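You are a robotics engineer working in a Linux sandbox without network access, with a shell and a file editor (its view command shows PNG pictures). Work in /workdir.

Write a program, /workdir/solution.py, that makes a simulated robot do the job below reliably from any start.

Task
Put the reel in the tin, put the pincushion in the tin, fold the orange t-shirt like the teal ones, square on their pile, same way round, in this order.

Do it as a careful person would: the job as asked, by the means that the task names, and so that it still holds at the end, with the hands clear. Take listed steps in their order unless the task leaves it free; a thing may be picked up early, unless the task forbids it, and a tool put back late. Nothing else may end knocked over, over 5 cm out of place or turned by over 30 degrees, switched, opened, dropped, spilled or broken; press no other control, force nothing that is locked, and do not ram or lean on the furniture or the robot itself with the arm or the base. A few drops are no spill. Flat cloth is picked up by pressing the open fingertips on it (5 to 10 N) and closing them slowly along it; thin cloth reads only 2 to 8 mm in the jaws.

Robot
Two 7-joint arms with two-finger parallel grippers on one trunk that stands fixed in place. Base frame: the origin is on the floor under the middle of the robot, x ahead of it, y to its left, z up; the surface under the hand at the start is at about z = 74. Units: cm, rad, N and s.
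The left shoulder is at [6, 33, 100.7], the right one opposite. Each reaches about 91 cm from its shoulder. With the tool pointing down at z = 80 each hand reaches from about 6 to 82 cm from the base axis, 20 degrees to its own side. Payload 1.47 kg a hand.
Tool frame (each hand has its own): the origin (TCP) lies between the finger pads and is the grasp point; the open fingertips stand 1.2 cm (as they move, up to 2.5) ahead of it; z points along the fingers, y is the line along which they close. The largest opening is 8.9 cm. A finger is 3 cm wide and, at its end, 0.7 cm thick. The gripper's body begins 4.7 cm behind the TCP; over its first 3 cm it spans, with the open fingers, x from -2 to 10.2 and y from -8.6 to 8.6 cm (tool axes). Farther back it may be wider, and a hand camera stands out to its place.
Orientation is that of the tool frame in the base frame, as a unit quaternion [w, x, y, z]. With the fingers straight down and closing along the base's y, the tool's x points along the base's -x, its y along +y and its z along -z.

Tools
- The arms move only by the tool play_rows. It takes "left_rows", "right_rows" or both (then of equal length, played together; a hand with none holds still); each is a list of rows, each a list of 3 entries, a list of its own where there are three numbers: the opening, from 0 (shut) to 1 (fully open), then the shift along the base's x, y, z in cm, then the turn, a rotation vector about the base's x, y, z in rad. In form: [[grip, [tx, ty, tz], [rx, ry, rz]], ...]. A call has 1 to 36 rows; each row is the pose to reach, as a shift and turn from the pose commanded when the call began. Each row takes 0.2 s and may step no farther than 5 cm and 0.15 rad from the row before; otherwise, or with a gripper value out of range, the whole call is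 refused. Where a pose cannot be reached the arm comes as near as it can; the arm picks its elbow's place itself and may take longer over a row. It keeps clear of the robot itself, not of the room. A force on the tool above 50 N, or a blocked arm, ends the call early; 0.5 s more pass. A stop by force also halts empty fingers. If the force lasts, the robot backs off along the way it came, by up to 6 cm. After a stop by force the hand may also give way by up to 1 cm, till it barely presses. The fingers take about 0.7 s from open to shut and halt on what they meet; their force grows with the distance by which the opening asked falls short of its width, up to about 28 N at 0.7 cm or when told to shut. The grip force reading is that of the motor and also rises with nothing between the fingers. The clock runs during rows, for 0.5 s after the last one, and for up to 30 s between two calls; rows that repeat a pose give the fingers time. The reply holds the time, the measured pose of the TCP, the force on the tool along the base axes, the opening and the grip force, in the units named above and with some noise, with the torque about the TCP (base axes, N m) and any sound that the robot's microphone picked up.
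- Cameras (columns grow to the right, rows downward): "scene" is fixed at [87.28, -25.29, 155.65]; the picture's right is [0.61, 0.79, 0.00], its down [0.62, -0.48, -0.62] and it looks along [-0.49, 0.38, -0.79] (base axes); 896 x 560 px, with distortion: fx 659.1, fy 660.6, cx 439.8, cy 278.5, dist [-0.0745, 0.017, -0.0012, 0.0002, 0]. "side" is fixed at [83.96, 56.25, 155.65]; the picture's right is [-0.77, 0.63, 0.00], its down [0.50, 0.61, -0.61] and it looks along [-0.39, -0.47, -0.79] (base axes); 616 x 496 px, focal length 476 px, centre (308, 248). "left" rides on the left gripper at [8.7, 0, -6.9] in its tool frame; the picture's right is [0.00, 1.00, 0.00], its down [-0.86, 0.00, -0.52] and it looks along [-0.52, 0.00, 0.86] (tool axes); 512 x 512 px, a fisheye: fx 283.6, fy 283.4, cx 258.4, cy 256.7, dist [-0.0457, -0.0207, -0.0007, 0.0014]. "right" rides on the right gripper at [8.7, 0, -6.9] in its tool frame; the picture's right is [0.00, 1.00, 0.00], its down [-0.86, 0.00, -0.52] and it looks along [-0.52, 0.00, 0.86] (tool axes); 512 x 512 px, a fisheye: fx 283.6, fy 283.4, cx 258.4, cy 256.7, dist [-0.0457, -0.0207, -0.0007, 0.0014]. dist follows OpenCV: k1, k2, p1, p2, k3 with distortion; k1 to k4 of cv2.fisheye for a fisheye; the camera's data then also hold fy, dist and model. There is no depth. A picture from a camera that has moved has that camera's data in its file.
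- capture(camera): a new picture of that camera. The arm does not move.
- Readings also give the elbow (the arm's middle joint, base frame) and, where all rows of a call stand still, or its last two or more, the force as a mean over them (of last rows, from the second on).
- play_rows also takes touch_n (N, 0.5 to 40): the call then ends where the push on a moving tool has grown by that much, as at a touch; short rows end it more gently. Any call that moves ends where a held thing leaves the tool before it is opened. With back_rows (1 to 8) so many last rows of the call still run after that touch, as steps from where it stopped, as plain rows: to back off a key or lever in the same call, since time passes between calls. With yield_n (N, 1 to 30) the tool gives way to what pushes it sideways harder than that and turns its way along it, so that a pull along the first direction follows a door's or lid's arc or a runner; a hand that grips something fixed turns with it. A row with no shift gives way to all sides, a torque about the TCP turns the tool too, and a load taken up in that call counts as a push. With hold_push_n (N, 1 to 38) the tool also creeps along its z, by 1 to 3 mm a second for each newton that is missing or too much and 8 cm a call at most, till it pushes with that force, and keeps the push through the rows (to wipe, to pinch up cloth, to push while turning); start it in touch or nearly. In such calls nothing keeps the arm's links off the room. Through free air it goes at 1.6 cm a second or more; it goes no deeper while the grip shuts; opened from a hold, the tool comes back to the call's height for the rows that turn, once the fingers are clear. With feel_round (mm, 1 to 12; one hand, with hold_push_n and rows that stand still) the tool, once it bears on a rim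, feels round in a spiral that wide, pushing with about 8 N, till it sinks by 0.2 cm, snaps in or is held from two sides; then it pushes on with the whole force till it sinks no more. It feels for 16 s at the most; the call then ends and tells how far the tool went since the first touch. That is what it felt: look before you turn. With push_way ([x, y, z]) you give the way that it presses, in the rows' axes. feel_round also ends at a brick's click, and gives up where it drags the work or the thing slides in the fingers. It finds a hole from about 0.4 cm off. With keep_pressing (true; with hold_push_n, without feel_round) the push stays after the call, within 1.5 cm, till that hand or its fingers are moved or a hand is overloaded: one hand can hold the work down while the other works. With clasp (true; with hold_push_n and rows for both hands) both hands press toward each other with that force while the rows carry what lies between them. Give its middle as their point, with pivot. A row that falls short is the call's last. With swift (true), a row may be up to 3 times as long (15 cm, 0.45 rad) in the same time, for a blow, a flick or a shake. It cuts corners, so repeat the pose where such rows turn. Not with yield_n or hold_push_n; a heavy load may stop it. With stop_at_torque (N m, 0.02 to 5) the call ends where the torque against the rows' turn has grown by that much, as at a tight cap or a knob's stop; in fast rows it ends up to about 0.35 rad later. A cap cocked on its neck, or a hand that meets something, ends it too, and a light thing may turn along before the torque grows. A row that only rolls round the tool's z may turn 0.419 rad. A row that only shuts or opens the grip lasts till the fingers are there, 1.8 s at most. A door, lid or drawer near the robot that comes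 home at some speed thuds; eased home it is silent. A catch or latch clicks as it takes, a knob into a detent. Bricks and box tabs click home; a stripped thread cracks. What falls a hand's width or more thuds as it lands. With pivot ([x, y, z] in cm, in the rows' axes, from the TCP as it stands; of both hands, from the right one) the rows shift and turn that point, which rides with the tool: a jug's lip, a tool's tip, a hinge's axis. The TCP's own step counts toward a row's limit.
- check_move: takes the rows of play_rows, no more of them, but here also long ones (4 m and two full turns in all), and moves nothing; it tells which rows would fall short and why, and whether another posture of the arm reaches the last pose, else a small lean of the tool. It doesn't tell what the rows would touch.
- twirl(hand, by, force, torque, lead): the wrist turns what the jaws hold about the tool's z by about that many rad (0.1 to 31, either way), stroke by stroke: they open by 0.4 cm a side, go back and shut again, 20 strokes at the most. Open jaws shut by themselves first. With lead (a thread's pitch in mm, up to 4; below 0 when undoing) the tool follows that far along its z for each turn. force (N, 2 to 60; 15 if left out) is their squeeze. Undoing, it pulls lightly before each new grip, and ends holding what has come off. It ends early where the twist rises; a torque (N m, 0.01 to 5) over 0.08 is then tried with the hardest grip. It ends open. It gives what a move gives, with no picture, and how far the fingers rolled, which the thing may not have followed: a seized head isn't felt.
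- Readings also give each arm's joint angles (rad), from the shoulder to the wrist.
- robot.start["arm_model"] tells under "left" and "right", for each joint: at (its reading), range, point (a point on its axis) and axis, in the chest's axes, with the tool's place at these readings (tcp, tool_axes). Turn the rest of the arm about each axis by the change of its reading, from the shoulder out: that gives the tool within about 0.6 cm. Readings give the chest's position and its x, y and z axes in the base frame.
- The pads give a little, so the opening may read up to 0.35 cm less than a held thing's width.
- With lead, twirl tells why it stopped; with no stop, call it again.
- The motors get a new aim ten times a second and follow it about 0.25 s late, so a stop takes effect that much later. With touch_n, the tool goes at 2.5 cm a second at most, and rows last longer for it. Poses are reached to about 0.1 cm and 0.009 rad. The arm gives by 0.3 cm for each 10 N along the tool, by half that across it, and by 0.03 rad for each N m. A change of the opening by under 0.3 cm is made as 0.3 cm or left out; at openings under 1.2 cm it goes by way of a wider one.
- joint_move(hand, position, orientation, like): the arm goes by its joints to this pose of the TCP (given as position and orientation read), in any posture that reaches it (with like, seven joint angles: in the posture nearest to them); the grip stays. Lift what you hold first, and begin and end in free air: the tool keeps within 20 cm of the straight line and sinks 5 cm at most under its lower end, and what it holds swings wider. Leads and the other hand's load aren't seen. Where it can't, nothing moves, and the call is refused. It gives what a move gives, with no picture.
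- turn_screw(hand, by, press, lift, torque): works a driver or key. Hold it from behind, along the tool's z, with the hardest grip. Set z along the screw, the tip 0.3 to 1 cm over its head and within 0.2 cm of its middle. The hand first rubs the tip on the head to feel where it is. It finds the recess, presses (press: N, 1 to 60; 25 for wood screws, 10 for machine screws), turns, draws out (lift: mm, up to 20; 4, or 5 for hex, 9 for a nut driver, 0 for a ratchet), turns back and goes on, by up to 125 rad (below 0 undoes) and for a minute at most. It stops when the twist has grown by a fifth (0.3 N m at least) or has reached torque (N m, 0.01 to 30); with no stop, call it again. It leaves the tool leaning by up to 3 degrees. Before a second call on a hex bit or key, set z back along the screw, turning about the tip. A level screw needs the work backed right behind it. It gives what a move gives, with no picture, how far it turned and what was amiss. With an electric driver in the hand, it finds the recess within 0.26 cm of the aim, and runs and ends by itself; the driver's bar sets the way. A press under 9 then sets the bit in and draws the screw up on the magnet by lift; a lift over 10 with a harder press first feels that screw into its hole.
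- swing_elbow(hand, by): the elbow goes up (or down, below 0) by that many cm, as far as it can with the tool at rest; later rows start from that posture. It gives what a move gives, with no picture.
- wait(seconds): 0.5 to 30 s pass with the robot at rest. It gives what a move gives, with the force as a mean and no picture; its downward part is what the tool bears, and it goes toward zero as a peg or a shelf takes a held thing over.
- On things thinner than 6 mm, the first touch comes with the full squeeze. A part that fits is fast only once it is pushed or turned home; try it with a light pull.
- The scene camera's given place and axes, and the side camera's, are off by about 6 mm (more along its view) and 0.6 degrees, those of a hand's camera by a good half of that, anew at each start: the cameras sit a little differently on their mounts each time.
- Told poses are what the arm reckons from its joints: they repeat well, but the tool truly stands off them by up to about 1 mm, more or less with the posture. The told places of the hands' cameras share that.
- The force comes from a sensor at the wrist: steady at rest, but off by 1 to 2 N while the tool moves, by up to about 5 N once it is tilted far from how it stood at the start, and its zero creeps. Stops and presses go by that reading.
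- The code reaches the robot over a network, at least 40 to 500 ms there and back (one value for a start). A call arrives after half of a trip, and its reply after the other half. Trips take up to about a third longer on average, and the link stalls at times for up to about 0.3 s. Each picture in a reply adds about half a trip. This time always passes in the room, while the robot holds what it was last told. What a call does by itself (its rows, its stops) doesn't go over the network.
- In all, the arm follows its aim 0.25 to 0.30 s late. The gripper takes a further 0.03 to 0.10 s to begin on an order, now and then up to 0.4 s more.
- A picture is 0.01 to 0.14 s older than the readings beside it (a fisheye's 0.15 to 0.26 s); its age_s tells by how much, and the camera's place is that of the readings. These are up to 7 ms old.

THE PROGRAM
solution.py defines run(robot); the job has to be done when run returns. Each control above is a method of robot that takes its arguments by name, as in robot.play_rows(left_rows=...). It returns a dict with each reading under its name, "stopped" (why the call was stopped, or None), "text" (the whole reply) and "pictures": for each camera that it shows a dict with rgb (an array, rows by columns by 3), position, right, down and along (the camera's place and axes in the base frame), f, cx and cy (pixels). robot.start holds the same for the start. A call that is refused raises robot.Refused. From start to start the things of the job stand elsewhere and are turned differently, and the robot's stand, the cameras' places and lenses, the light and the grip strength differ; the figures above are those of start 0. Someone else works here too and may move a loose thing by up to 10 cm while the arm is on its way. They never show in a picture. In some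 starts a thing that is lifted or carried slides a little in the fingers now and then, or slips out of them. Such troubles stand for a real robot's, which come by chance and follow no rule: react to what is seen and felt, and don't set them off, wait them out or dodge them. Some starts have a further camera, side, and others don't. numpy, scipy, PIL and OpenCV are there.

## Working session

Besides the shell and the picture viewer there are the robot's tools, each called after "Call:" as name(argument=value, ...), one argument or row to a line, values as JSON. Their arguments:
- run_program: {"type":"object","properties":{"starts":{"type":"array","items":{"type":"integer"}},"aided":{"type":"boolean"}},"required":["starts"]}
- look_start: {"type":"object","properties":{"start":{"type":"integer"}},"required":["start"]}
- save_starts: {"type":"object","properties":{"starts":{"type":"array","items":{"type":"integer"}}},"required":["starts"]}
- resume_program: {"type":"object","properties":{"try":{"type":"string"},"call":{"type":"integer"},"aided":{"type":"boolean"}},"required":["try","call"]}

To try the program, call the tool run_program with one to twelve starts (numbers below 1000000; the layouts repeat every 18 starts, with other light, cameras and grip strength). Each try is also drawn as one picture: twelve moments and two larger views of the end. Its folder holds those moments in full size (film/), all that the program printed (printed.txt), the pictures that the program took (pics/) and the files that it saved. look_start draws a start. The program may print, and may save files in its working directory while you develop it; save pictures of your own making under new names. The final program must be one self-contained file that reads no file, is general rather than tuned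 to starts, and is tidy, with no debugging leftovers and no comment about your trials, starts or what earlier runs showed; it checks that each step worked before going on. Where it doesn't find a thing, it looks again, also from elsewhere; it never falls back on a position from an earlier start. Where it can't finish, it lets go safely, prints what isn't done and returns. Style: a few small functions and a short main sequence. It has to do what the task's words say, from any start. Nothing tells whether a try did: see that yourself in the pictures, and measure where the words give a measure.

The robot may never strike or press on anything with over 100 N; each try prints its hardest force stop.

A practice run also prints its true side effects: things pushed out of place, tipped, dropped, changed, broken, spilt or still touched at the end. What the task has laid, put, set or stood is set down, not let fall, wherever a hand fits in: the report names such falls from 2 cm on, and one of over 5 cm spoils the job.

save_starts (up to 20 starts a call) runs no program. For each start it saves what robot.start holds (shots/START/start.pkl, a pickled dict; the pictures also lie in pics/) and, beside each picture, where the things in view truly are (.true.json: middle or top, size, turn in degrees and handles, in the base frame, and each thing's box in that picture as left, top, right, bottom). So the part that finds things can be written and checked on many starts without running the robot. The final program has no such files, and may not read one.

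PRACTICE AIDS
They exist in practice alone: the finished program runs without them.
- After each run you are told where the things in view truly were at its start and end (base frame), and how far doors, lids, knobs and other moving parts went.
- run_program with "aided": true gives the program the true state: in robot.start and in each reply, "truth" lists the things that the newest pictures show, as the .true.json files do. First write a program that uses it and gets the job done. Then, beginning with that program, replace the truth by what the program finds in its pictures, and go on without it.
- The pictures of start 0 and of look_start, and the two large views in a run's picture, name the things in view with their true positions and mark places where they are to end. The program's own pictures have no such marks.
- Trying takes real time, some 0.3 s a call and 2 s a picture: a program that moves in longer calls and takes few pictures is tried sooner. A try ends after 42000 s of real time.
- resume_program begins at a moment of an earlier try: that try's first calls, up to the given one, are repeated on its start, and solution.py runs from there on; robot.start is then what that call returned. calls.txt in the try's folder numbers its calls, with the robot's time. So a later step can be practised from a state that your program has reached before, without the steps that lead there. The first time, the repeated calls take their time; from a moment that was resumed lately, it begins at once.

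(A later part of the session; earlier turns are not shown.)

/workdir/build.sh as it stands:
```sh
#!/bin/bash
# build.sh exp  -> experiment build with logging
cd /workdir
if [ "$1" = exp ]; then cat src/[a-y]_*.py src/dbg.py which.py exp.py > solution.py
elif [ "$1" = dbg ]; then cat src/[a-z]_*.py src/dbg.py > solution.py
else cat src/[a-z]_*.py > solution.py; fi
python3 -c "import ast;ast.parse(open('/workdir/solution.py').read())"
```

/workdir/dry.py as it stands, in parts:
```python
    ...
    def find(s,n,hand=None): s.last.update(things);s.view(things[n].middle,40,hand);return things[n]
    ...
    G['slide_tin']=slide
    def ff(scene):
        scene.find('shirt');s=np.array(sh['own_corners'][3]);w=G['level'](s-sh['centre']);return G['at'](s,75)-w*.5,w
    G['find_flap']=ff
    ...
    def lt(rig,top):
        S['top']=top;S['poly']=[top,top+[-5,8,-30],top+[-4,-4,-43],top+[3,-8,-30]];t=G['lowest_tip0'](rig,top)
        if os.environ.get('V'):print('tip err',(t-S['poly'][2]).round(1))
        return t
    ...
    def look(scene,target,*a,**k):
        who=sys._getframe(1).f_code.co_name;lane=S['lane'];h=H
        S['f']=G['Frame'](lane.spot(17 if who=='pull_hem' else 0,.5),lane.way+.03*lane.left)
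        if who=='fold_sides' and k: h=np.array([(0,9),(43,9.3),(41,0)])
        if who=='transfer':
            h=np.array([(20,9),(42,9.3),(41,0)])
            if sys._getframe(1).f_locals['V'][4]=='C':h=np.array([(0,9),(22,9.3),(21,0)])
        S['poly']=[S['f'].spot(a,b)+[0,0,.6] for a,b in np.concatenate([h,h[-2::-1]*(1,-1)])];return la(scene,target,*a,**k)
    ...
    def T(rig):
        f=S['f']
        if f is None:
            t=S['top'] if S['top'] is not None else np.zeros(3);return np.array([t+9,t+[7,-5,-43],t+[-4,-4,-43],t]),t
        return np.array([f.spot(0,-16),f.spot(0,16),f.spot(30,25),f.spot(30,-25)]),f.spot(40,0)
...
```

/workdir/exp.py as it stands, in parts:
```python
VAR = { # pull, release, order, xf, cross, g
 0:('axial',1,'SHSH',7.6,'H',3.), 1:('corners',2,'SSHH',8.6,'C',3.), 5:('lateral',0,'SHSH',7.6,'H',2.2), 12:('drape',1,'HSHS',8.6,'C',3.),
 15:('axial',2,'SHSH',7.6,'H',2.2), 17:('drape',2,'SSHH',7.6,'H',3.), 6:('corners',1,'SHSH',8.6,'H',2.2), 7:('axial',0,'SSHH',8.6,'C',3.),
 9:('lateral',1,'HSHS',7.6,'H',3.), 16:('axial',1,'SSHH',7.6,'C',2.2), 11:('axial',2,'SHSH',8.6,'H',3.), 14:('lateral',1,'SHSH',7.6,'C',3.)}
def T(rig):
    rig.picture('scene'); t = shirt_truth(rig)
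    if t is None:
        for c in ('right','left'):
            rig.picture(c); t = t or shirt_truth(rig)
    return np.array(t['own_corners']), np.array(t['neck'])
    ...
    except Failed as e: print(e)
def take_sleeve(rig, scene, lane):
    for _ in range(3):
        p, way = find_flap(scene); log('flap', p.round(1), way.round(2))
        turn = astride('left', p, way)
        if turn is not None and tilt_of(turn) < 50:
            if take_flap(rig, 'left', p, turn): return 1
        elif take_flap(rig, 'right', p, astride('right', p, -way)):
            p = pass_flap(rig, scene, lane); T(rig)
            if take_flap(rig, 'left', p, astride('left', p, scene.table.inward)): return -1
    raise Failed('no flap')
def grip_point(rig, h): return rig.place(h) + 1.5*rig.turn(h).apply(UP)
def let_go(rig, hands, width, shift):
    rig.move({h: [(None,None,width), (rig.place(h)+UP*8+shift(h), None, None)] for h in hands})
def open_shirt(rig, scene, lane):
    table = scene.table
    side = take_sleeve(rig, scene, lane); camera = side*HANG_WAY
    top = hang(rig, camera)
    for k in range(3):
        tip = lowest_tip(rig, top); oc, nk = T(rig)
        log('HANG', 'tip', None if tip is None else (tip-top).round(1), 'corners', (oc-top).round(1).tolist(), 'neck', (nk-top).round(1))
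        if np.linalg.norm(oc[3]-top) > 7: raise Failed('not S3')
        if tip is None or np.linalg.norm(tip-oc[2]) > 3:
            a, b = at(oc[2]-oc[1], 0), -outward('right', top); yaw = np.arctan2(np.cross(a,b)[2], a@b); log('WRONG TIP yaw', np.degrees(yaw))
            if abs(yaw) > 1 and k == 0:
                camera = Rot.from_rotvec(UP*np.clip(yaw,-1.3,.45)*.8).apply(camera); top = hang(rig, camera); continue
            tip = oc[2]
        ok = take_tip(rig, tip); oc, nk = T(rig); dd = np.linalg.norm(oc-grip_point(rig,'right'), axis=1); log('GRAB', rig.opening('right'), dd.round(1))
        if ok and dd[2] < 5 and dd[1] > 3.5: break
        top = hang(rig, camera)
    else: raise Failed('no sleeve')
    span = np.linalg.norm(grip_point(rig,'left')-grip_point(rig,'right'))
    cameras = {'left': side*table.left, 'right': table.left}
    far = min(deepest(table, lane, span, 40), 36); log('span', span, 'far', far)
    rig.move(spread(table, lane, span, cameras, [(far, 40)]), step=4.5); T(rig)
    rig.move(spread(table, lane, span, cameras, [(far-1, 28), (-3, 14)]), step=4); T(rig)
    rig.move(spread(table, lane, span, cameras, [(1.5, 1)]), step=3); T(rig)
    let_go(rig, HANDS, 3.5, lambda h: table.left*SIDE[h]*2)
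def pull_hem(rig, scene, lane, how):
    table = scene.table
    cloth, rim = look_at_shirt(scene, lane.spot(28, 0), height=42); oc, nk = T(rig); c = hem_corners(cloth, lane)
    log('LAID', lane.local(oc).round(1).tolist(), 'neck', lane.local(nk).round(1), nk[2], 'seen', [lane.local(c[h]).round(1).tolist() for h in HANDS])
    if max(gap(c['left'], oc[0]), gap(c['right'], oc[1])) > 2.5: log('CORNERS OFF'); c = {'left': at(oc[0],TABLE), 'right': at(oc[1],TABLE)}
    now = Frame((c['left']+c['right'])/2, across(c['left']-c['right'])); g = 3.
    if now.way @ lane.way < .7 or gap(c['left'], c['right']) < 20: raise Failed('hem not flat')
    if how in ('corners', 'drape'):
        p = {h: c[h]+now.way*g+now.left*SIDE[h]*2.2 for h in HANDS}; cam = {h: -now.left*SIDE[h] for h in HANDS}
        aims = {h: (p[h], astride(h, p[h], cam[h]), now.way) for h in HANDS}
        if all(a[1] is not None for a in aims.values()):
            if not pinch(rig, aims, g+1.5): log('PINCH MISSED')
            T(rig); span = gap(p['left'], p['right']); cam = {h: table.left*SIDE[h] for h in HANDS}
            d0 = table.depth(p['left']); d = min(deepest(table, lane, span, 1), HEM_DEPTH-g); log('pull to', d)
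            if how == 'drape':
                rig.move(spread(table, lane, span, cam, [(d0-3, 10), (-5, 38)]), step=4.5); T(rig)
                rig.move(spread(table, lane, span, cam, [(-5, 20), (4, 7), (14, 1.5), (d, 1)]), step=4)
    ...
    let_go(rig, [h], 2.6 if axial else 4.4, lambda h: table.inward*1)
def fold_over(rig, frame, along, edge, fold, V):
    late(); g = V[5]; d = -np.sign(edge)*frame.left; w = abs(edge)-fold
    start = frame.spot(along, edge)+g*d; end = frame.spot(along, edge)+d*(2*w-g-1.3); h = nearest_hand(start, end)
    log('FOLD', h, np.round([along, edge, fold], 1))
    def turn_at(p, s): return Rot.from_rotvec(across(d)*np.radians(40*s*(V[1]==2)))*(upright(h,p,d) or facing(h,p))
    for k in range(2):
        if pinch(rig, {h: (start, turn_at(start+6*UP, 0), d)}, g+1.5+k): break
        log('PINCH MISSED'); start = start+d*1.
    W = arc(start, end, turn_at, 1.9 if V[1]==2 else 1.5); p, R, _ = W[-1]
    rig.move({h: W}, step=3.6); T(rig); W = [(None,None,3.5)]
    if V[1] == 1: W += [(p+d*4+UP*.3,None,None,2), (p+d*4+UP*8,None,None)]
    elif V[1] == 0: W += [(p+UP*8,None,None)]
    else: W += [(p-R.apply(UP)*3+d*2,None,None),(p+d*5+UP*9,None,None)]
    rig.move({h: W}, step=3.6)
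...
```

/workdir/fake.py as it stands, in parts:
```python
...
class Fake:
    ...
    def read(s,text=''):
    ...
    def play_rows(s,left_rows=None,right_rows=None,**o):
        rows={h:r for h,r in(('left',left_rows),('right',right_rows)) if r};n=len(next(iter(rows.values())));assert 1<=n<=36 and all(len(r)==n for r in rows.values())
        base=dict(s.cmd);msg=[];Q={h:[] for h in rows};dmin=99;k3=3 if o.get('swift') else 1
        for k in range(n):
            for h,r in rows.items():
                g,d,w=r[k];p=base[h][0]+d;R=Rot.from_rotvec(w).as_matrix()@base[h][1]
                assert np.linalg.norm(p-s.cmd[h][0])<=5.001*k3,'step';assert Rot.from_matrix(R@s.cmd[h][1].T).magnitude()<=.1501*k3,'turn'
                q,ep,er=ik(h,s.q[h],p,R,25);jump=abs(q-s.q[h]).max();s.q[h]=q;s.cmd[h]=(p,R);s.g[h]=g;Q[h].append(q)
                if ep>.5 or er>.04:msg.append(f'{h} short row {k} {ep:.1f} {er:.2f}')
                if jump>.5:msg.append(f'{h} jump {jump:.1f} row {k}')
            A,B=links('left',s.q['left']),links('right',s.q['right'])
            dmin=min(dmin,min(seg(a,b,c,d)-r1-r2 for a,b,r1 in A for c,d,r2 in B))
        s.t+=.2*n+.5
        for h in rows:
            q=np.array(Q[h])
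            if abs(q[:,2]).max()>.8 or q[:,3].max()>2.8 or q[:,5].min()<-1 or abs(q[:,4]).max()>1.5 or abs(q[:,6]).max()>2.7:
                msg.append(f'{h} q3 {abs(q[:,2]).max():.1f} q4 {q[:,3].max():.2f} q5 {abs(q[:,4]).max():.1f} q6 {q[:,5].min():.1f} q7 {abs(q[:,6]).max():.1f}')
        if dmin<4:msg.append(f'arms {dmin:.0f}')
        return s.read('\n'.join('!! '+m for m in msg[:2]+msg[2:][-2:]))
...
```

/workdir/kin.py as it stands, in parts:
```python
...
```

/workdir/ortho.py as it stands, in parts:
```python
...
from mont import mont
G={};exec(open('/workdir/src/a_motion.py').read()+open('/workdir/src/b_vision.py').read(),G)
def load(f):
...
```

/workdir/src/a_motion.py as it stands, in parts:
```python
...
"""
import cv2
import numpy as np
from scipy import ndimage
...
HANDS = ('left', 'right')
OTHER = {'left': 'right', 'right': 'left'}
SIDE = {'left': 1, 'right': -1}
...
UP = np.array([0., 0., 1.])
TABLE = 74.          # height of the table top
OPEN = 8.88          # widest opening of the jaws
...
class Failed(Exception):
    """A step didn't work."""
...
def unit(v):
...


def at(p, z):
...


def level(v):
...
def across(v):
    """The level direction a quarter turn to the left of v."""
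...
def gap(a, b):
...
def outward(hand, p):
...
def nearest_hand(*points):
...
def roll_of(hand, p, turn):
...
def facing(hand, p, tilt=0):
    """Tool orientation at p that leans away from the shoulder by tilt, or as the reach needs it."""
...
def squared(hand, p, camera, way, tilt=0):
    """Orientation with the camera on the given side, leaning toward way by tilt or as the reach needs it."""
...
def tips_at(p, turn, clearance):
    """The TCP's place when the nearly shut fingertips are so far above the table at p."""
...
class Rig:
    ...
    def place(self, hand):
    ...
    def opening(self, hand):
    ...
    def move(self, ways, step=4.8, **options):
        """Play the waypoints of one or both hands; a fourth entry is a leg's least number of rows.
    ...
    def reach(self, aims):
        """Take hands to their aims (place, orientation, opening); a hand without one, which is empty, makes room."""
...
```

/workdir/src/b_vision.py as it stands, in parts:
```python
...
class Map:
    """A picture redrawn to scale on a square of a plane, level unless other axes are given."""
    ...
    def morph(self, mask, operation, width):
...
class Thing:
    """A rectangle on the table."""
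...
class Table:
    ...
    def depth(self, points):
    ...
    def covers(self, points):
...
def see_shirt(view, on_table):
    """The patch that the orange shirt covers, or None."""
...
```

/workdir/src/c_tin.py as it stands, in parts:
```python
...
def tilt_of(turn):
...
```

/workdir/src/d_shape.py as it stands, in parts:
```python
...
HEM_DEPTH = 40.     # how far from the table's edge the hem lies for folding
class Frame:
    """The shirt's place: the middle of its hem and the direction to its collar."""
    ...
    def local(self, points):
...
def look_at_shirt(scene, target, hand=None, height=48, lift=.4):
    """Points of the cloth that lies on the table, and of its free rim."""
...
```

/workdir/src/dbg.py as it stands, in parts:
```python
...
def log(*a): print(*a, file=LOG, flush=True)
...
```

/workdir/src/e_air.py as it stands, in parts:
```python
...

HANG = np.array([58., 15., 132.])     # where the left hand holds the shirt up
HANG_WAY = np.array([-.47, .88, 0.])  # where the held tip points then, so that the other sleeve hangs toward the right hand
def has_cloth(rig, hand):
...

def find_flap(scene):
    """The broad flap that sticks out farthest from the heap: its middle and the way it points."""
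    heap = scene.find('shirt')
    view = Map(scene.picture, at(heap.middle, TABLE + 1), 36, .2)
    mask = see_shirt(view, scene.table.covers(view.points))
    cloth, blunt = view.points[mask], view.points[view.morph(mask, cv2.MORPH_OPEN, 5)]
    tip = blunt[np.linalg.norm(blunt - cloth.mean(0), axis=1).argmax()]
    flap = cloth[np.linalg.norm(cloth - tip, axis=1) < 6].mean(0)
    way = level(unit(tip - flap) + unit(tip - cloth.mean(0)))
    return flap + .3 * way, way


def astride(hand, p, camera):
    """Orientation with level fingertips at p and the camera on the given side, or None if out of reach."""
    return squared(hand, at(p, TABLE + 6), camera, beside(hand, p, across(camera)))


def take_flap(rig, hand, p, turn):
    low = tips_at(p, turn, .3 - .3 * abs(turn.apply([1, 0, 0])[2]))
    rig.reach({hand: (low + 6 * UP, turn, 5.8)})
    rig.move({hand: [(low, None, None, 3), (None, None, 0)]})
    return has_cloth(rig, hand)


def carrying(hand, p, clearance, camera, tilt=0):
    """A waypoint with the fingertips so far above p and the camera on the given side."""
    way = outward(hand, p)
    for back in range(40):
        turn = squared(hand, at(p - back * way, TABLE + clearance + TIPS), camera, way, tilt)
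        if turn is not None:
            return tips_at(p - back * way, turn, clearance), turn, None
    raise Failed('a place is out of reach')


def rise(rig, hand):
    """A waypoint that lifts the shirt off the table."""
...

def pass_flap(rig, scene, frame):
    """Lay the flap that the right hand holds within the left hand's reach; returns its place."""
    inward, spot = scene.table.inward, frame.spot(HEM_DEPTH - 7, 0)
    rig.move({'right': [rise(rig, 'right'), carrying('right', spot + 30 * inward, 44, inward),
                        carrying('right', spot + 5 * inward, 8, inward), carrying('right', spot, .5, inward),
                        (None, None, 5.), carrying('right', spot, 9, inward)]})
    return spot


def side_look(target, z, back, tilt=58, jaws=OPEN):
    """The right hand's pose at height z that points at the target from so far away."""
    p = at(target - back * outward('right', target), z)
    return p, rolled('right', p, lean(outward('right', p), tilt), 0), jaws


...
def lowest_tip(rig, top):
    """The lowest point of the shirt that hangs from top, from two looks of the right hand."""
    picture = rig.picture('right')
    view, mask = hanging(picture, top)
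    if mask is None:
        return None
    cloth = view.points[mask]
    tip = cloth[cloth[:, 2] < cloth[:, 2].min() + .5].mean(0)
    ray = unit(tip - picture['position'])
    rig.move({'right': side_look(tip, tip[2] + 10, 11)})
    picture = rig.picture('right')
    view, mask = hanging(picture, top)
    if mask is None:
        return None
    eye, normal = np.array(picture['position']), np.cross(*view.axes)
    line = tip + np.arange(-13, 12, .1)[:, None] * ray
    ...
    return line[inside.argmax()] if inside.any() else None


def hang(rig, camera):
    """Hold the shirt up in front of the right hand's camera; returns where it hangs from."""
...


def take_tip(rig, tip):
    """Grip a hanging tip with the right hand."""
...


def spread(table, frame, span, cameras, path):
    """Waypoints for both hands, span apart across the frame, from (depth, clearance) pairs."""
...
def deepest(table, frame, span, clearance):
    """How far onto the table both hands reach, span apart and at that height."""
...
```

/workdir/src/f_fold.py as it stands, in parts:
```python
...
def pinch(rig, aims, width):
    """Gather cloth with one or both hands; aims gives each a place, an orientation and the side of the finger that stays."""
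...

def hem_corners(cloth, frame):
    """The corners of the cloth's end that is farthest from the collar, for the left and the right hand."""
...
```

View /workdir/view/m.png

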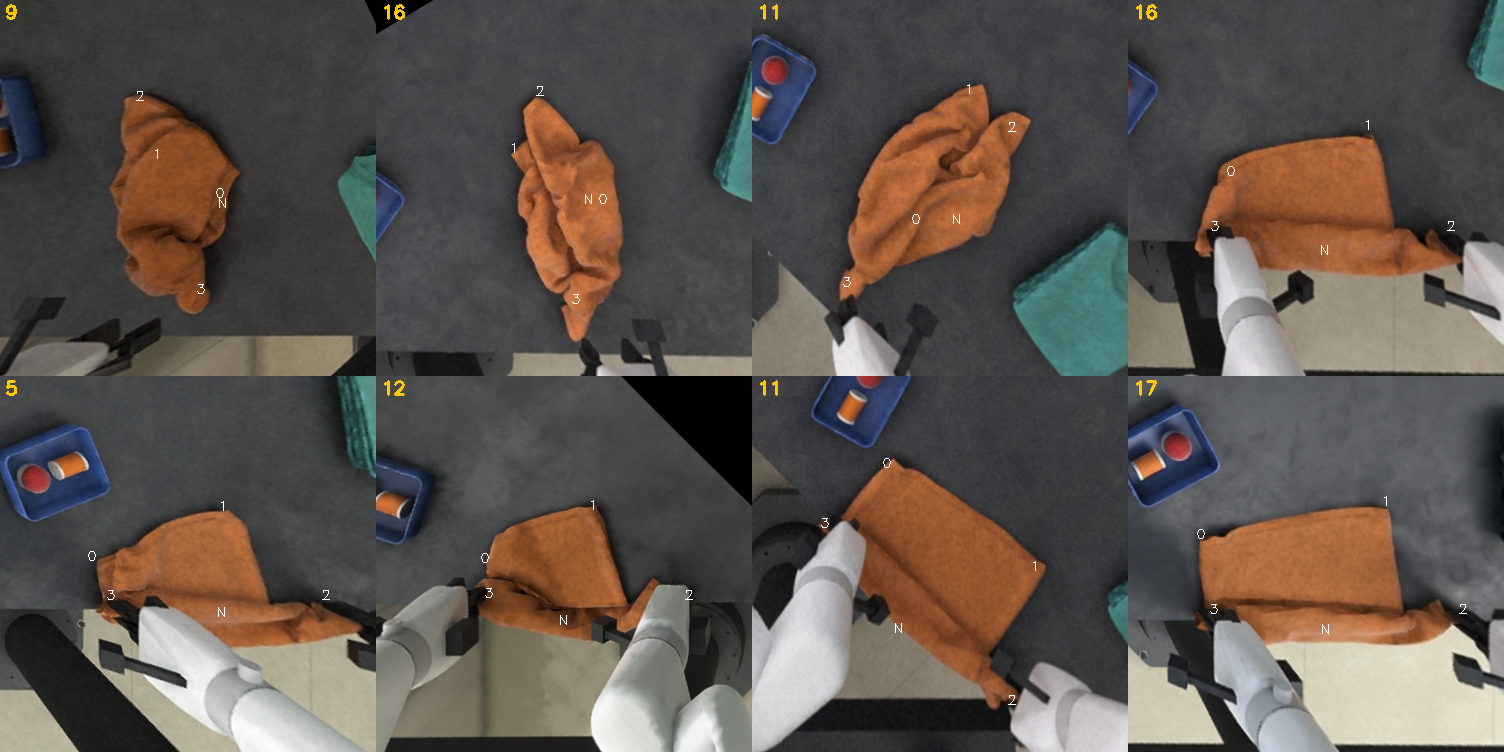

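```bash
cd /workdir
cp exp.py old/exp008.py; cp src/e_air.py old/e_air008.py
python3 - <<'EOF'
s=open('src/e_air.py').read()
a=s.index('def find_flap');b=s.index('def astride')
s=s[:a]+'''def find_flap(scene, toward=None):
    """The flap that sticks out farthest from the heap, or toward a given side: its middle and the way it points."""
    heap = scene.find('shirt')
    view = Map(scene.picture, at(heap.middle, TABLE + 1), 36, .2)
    mask = see_shirt(view, scene.table.covers(view.points))
    cloth, blunt = view.points[mask], view.points[view.morph(mask, cv2.MORPH_OPEN, 5 if toward is None else 2.5)]
    tip = blunt[(np.linalg.norm(blunt - cloth.mean(0), axis=1) if toward is None else blunt @ toward).argmax()]
    flap = cloth[np.linalg.norm(cloth - tip, axis=1) < 6].mean(0)
    return flap, level(unit(tip - flap) + unit(tip - cloth.mean(0)))


'''+s[b:]
a=s.index('def take_flap');b=s.index('def carrying')
s=s[:a]+'''def take_flap(rig, p, way):
    """Grip a flap across, with the left hand if it can; returns the hand and whether the tip is on the camera's side."""
    rated = []
    for hand in HANDS:
        for twist in (0, 15, -15, 30, -30):
            side = 1 if way @ outward(hand, p) > -.2 else -1
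            turn = astride(hand, p, side * Rot.from_rotvec(UP * np.radians(twist)).apply(way))
            if turn is not None:
                rated.append((tilt_of(turn) + .8 * abs(twist) + 55 * (hand == 'right'), hand, side, turn))
    if not rated:
        raise Failed('the shirt is out of reach')
    _, hand, side, turn = min(rated, key=lambda r: r[0])
    slant = turn.apply(UP) @ way
    low = tips_at(p + way * (.7 + 2 * max(slant, 0)), turn, .3 - .3 * abs(slant))
    rig.reach({hand: (low + 6 * UP, turn, 5.6)})
    rig.move({hand: [(low, None, None, 3), (None, None, 0)]})
    return hand, side


'''+s[b:]
a=s.index('def pass_flap');b=s.index('def side_look')
s=s[:a]+'''def pass_flap(rig, scene, lane, side):
    """Lay the flap that the right hand holds within the left hand's reach, pointing to the table's edge."""
    inward, spot = scene.table.inward, lane.spot(HEM_DEPTH - 8, 0)
    camera = -side * inward
    rig.move({'right': [rise(rig, 'right'), carrying('right', spot + 30 * inward, 42, camera),
                        carrying('right', spot + 5 * inward, 8, camera), carrying('right', spot, .5, camera),
                        (None, None, 5.), carrying('right', spot, 9, camera)]})
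    scene.last['shirt'] = Thing(spot + 14 * inward, inward, 36, 18)


'''+s[b:]
a=s.index('def hang(rig');b=s.index('def take_tip')
s=s[:a]+'''def hang(rig, side):
    """Hold the shirt up in front of the right hand's camera; returns the place above its lowest tips."""
    turn, top = squared('left', HANG, side * HANG_WAY, outward('left', HANG)), HANG - 8 * HANG_WAY - 4 * outward('left', HANG)
    first = rise(rig, 'left') if rig.place('left')[2] < 100 else (None, None, None)
    rig.move({'left': [first, (HANG, turn, None), (None, None, None, 4)],
              'right': [(None, None, OPEN), side_look(top, 92, 14)]})
    return top


'''+s[b:]
s=s.replace("HANG = np.array([58., 15., 132.])","HANG = np.array([59., 17., 131.])")
s=s.replace("side_look(tip, tip[2] + 10, 11)","side_look(tip, tip[2] + 10, 13)")
open('src/e_air.py','w').write(s)

s=open('src/f_fold.py').read()
a=s.index('def hem_corners')
s=s[:a]+'''def hem_corners(cloth, inward):
    """The ends of the cloth's longest straight edge that faces away from the robot, for the left and the right hand."""
    hull = cv2.approxPolyDP(cv2.convexHull(cloth[:, :2].astype('f4'), clockwise=False), 1., True)[:, 0]
    ends = max(zip(hull, np.roll(hull, -1, 0)), key=lambda e: gap(*e) * (across(e[0] - e[1]) @ inward) ** 5)
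    return {'left': at(ends[1], TABLE), 'right': at(ends[0], TABLE)}
'''
open('src/f_fold.py','w').write(s)

s=open('exp.py').read()
a=s.index('VAR = {');b=s.index('def T(rig)')
s='''VAR = { # pull, release, order, xf, cross, g
 0:('drape',1,'SHSH',7.6,'H',3.), 1:('drape',2,'SSHH',8.6,'C',3.), 5:('drape',0,'SHSH',7.6,'H',2.2), 12:('direct',1,'HSHS',8.6,'C',3.),
 15:('drape',2,'SHSH',7.6,'H',2.2), 7:('direct',0,'SSHH',8.6,'C',3.), 16:('drape',1,'SSHH',7.6,'H',2.2), 8:('slant',1,'SHSH',7.6,'C',3.),
 14:('drape',2,'SSHH',8.6,'H',3.), 2:('slant',1,'SHSH',8.6,'H',2.2), 11:('drape',2,'SHSH',8.6,'C',3.), 4:('zigzag',1,'SSHH',7.6,'H',3.)}
'''+s[b:]
a=s.index('def take_sleeve');b=s.index('def grip_point')
s=s[:a]+'''def take_sleeve(rig, scene, lane):
    toward = None
    for _ in range(4):
        p, way = find_flap(scene, toward); log('flap', p.round(1), way.round(2))
        hand, side = take_flap(rig, p, way)
        if not has_cloth(rig, hand): continue
        if hand == 'left': return side
        pass_flap(rig, scene, lane, side); toward = -scene.table.inward
    raise Failed('no flap')
'''+s[b:]
a=s.index('def open_shirt');b=s.index('def fold_over')
s=s[:a]+'''def open_shirt(rig, scene, lane):
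    table = scene.table
    side = take_sleeve(rig, scene, lane)
    for k in range(3):
        top = hang(rig, side); tip = lowest_tip(rig, top); oc, nk = T(rig)
        log('HANG', 'tip', None if tip is None else (tip-top).round(1), 'corners', (oc-top).round(1).tolist(), 'neck', (nk-top).round(1))
        if np.linalg.norm(oc[3]-HANG) > 9: raise Failed('not S3')
        if tip is None or np.linalg.norm(tip-oc[2]) > 3.5: log('WRONG TIP'); tip = oc[2]
        ok = take_tip(rig, tip); oc, nk = T(rig); dd = np.linalg.norm(oc-grip_point(rig,'right'), axis=1); log('GRAB', rig.opening('right'), dd.round(1))
        if ok and dd[2] < 5 and dd[1] > 3.5: break
    else: raise Failed('no sleeve')
    span = np.linalg.norm(grip_point(rig,'left')-grip_point(rig,'right'))+3
    cameras = {'left': side*table.left, 'right': table.left}
    far = min(deepest(table, lane, span, 30), 31); d1 = np.clip(far-26, -3, 4); log('span', span, 'far', far)
    rig.move(spread(table, lane, span, cameras, [(far, 37), (far, 28), (d1, 14), (d1/2+4, 10), (9, 1.5)]), step=4.2); T(rig)
    let_go(rig, HANDS, 3.5, lambda h: table.left*SIDE[h]*2)
def pull_middle(rig, scene, lane):
    cloth, rim = look_at_shirt(scene, lane.spot(22, 0), height=42); oc, nk = T(rig); c = hem_corners(cloth, scene.table.inward)
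    log('MID', lane.local(oc).round(1).tolist(), 'neck', lane.local(nk).round(1), 'seen', [lane.local(c[h]).round(1).tolist() for h in HANDS])
    now = Frame((c['left']+c['right'])/2, across(c['left']-c['right']))
    q = now.local(cloth); edge = q[abs(q[:,1]) < 2][:,0].min(); h = nearest_hand(lane.hem); p = now.spot(edge+2., 0)
    if not pinch(rig, {h: (p, astride(h, p, -now.way), 0*UP)}, 4.): log('PINCH MISSED')
    T(rig); goal = lane.spot(2., 0)
    rig.move({h: [carrying(h, p+(goal-p)*t, .6, -lane.way) for t in (.1, .4, .7, 1)]}, step=3); T(rig)
    let_go(rig, [h], 4.4, lambda h: scene.table.inward*1)
def pull_hem(rig, scene, lane, how):
    table = scene.table
    cloth, rim = look_at_shirt(scene, lane.spot(26, 0), height=40); oc, nk = T(rig); c = hem_corners(cloth, table.inward)
    log('LAID', lane.local(oc).round(1).tolist(), 'neck', lane.local(nk).round(1), nk[2], 'seen', [lane.local(c[h]).round(1).tolist() for h in HANDS])
    if max(gap(c['left'], oc[0]), gap(c['right'], oc[1])) > 6: log('CORNERS OFF'); c = {'left': at(oc[0],TABLE), 'right': at(oc[1],TABLE)}
    now = Frame((c['left']+c['right'])/2, across(c['left']-c['right'])); g = 2.8
    if now.way @ lane.way < .7 or gap(c['left'], c['right']) < 18: raise Failed('hem not flat')
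    p = {h: c[h]+now.way*2+now.left*SIDE[h]*g for h in HANDS}
    aims = {h: (p[h], astride(h, p[h], -now.way) or facing(h, p[h]+6*UP), now.left*SIDE[h]) for h in HANDS}
    if not pinch(rig, aims, g+1.6): log('PINCH MISSED'); raise Failed('hem pinch missed')
    T(rig); span = min(gap(p['left'], p['right'])+2, 32-2*g); cam = {h: table.inward for h in HANDS}
    d0 = table.depth(now.hem); goal = HEM_DEPTH-2; d = min(deepest(table, lane, span, 2), goal); log('pull to', d, 'span', span)
    lead = nearest_hand(lane.hem); shift = table.left*SIDE[lead]*(goal-d)*(.45 if how == 'slant' else .15)
    start = Frame(lane.hem-shift, lane.way)
    if how in ('drape', 'slant'):
        rig.move(spread(table, start, span, cam, [(d0-4, 10), (2, 36), (-6, 32)]), step=4.6); T(rig)
        rig.move(spread(table, start, span, cam, [(-5, 18), (4, 7), (14, 1.5), (d, .8)] if d > 16 else [(-5, 18), (4, 7), (d, .8)]), step=4)
    else:
        rig.move(spread(table, start, span, cam, [(d0-4, 10), (2, 46)]), step=4.6); T(rig)
        if how == 'direct': rig.move(spread(table, start, span, cam, [(2, 39), (d-6, 4), (d, .8)]), step=4)
        else: rig.move(spread(table, start, span, cam, [(0, 40), (12, 27), (5, 17), (d-2, 2), (d, .8)]), step=4)
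    T(rig)
    if d < goal-1 and how != 'zigzag':
        h = OTHER[lead]; here = table.spot(start.hem@table.left+SIDE[lead]*span/2, d); there = here+table.inward*(goal-d)+shift
        rig.move({h: [(None,None,3.), (rig.place(h)+3*UP-table.inward*0,None,4.), (rig.place(h)+12*UP+table.left*SIDE[h]*4,None,None)],
                  lead: [carrying(lead, here+(there-here)*t, .8, table.inward) for t in (.05, .3, 1)]}, step=4); T(rig)
        let_go(rig, [lead], 4.4, lambda h: table.inward*0)
    else: let_go(rig, HANDS, 4.4, lambda h: table.inward*0)
    if how == 'zigzag': pull_middle(rig, scene, lane)
'''+s[b:]
open('exp.py','w').write(s)
s=open('dry.py').read()
s=s.replace("""    def ff(scene):
        scene.find('shirt');""","""    def ff(scene,toward=None):
        if toward is not None: return S['lane'].spot(34,0),toward
        scene.find('shirt');""")
s=s.replace("top+[-4,-4,-43]","top+[-1,-1,-39]").replace("t+[-4,-4,-43],t]","t+[-1,-1,-39],G['HANG']]").replace("lane.spot(17 if who=='pull_hem' else 0,.5)","lane.spot(23 if who[:4]=='pull' else 0,.5)")
open('dry.py','w').write(s)
EOF
./build.sh exp; V=1 python3 dry.py 0 1 5 12 15 7 16 8 14 2 11 4 2>&1 | grep -E "==|!!|tip err|rror|LAID|pull to|span|CORN|line|MID" | cut -c1-190 | head -120
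```

```text
tip err [-0.3 -0.2  0.5]
== 0 t 139
span 39.62397213539028 far 31
LAID [[23.5, -15.5], [22.5, 16.5], [52.2, 26.4], [53.7, -23.6]] neck [63.   1.7] 74.0 seen [[23.5, -15.8], [22.7, 16.6]]
pull to 38.0 span 26.4
tip err [-0.3 -0.2  0.5]
== 1 t 146
span 39.62403705380212 far 31
LAID [[23.5, -15.5], [22.5, 16.5], [52.2, 26.4], [53.7, -23.6]] neck [63.   1.7] 74.0 seen [[23.5, -15.8], [22.5, 16.6]]
pull to 38.0 span 26.4
tip err [-0.3 -0.2  0.5]
== 5 t 141
span 39.62402631700205 far 31
LAID [[23.5, -15.5], [22.5, 16.5], [52.2, 26.4], [53.7, -23.6]] neck [63.   1.7] 74.0 seen [[23.6, -15.8], [22.6, 16.6]]
pull to 38.0 span 26.4
tip err [-0.3 -0.2  0.5]
== 12 t 143
span 39.623976329499534 far 31
LAID [[23.5, -15.5], [22.5, 16.5], [52.2, 26.4], [53.7, -23.6]] neck [63.   1.7] 74.0 seen [[23.6, -15.8], [22.6, 16.4]]
pull to 38.0 span 26.4
tip err [-0.3 -0.2  0.5]
== 15 t 141
span 39.623822775588685 far 31
LAID [[23.5, -15.5], [22.5, 16.5], [52.2, 26.4], [53.7, -23.6]] neck [63.   1.7] 74.0 seen [[23.4, -15.8], [22.6, 16.4]]
pull to 38.0 span 26.4
tip err [-0.3 -0.2  0.5]
== 7 t 138
span 39.624046262720974 far 31
LAID [[23.5, -15.5], [22.5, 16.5], [52.2, 26.4], [53.7, -23.6]] neck [63.   1.7] 74.0 seen [[23.5, -15.8], [22.5, 16.6]]
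pull to 38.0 span 26.4
tip err [-0.3 -0.2  0.5]
== 16 t 162
span 39.62371704904957 far 31
LAID [[23.5, -15.5], [22.5, 16.5], [52.2, 26.4], [53.7, -23.6]] neck [63.   1.7] 74.0 seen [[23.4, -15.8], [22.4, 16.6]]
pull to 38.0 span 26.4
tip err [-0.3 -0.2  0.5]
== 8 t 142
span 39.62405156238179 far 31
LAID [[23.5, -15.5], [22.5, 16.5], [52.2, 26.4], [53.7, -23.6]] neck [63.   1.7] 74.0 seen [[23.5, -15.8], [22.7, 16.5]]
pull to 29.0 span 26.4
tip err [-0.3 -0.2  0.5]
== 14 t 144
span 39.62408608786171 far 31
LAID [[23.5, -15.5], [22.5, 16.5], [52.2, 26.4], [53.7, -23.6]] neck [63.   1.7] 74.0 seen [[23.4, -15.8], [22.4, 16.6]]
pull to 36.0 span 26.4
#73 play_ 6 ['fold_across:1076', 'job:1103'] t=123.2 r=1 L[42. ['!! left q3 0.1 q4 2.80 q5 0.0 q6 0.2 q7 0.3']
tip err [-0.3 -0.2  0.5]
== 2 t 157
#18 play_ 26 ['hang:857', 'open_shirt:982'] t=44.7 r=0 L[59.0, ['!! right jump 0.5 row 19']
span 39.62339336819264 far 23.0
LAID [[23.5, -15.5], [22.5, 16.5], [52.2, 26.4], [53.7, -23.6]] neck [63.   1.7] 74.0 seen [[23.5, -15.4], [22.9, 16.6]]
pull to 20.0 span 26.4
tip err [-0.3 -0.2  0.5]
== 11 t 159
#14 play_ 16 ['pass_flap:813', 'take_sleeve:973'] t=28.9 r=0 R ['!! right q3 0.2 q4 2.63 q5 0.1 q6 0.5 q7 2.7']
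#18 play_ 26 ['hang:857', 'open_shirt:982'] t=44.7 r=0 L[59.0, ['!! right jump 0.6 row 19']
span 39.62328298284975 far 24.0
LAID [[23.5, -15.5], [22.5, 16.5], [52.2, 26.4], [53.7, -23.6]] neck [63.   1.7] 74.0 seen [[23.5, -15.7], [22.9, 16.6]]
pull to 21.0 span 26.4
tip err [-0.3 -0.2  0.5]
== 4 t 168
#14 play_ 16 ['pass_flap:813', 'take_sleeve:973'] t=29.3 r=0 R ['!! right q3 0.2 q4 2.46 q5 0.1 q6 0.5 q7 2.7']
#18 play_ 26 ['hang:857', 'open_shirt:982'] t=45.3 r=0 L[59.0, ['!! right jump 0.6 row 19']
span 39.62341235758572 far 18.0
LAID [[23.5, -15.5], [22.5, 16.5], [52.2, 26.4], [53.7, -23.6]] neck [63.   1.7] 74.0 seen [[23.5, -15.6], [22.9, 16.6]]
pull to 15.0 span 26.4
MID [[23.5, -15.5], [22.5, 16.5], [52.2, 26.4], [53.7, -23.6]] neck [63.   1.7] seen [[24.0, -15.8], [22.4, 16.4]]
```

```bash
cd /workdir; python3 - <<'EOF'
s=open('src/e_air.py').read()
a=s.index("    for hand in HANDS:\n        for twist");b=s.index("    if not rated:\n        raise Failed('the shirt is out")
s=s[:a]+'''    for hand, side, twist in product(HANDS, (1, -1), (0, 15, -15, 30, -30)):
        turn = astride(hand, p, side * Rot.from_rotvec(UP * np.radians(twist)).apply(way))
        if turn is not None:
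            strain = tilt_of(turn) + max(abs(roll_of(hand, p, turn)) - 125, 0) + 20 * (side != SIDE[hand])
            rated.append((strain + .8 * abs(twist) + 55 * (hand == 'right'), hand, side, turn))
'''+s[b:]
open('src/e_air.py','w').write(s)
s=open('src/a_motion.py').read().replace('import cv2\n','from itertools import product\n\nimport cv2\n');open('src/a_motion.py','w').write(s)
s=open('fake.py').read().replace("        s.t+=.2*n+.5\n","        s.t+=.2*n+.5\n        if msg and __import__('os').environ.get('Q'): print({h:np.round(Q[h],1) for h in Q})\n");open('fake.py','w').write(s)
EOF
./build.sh exp; Q=1 python3 dry.py 11 2>&1 | cut -c1-120 | tail -32; for i in 0 1 2 3 4 5 6 7 8 9 10 11 12 13 14 15 16 17; do python3 dry.py $i | grep -E "!!|rror" | cut -c1-150; echo $i $(grep take_flap /tmp/dry/log.txt | grep "o=0.3" | sed -E 's/.*r=[0-9]+ (.)(\[[^ ]*) .*q=(.*)/\1\3/'); done
```

```text
== 11 t 154
0 L[0.5,1.2,0.2,0.9,0.1,0.7,-0.6]
1 L[0.5,1.0,0.1,1.1,-0.1,1.0,-0.5]
2 R[-0.3,0.6,-0.0,1.8,0.0,0.7,-1.9] L[1.0,1.1,0.2,1.0,-0.3,0.9,0.5]
#64 play_ 6 ['fold_across:1077', 'job:1104'] t=113.9 r=1 L[41. ['!! left q3 0.0 q4 2.81 q5 0.0 q6 0.3 q7 0.1']
3 L[0.2,1.1,0.1,0.9,-0.1,1.1,-0.9]
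4 R[-0.6,0.6,-0.0,1.7,0.0,0.8,-2.0] L[1.0,1.1,0.1,1.0,-0.4,0.6,0.6]
5 L[0.3,1.3,0.1,0.8,0.0,0.5,-0.2]
6 L[0.5,1.3,0.3,0.8,0.4,0.3,-1.0]
7 L[0.4,1.1,0.1,0.9,-0.1,1.1,-0.4]
8 L[0.1,1.3,0.2,0.9,0.1,0.4,-0.4]
9 R[0.1,1.1,0.1,0.9,-0.2,1.1,-2.3] L[0.7,0.6,0.1,1.8,-0.1,0.7,-2.1]
10 L[0.2,1.2,0.1,0.9,0.0,0.9,-0.5]
11 R[-0.4,0.5,-0.1,2.0,0.0,0.7,-1.9] L[1.0,1.1,0.2,1.0,-0.3,0.9,0.5]
12 L[0.4,1.2,0.1,0.9,-0.0,0.5,-0.2]
13 L[0.2,1.1,0.1,0.9,0.0,1.0,-0.8]
#73 play_ 6 ['fold_across:1077', 'job:1104'] t=123.2 r=1 L[42. ['!! left q3 0.1 q4 2.80 q5 0.0 q6 0.2 q7 0.3']
14 L[0.2,1.1,0.1,0.9,-0.1,1.1,-0.7]
15 L[0.2,1.3,0.5,0.9,0.4,0.4,-1.2]
16 R[0.1,1.1,0.1,0.9,-0.3,1.0,-2.3] L[0.7,0.6,0.1,1.8,-0.1,0.7,-2.3]
17 L[0.4,1.2,0.1,0.9,0.0,0.7,-0.4]
```

```bash
cd /workdir; ls; wc -l src/*.py exp.py solution.py
```

```text
build.sh
cam.py
dry.py
exp.py
fake.py
kin.py
lay.py
layouts.pkl
layouts.py
lib0.py
lib1.py
log.txt
mont.py
old
ortho.py
pics
runs
shots
solution.py
src
start0
t.py
t2.py
tv.py
view
which.py
   272 src/a_motion.py
   200 src/b_vision.py
   169 src/c_tin.py
   107 src/d_shape.py
    31 src/dbg.py
   134 src/e_air.py
    34 src/f_fold.py
   156 exp.py
  1105 solution.py
  2208 total
```

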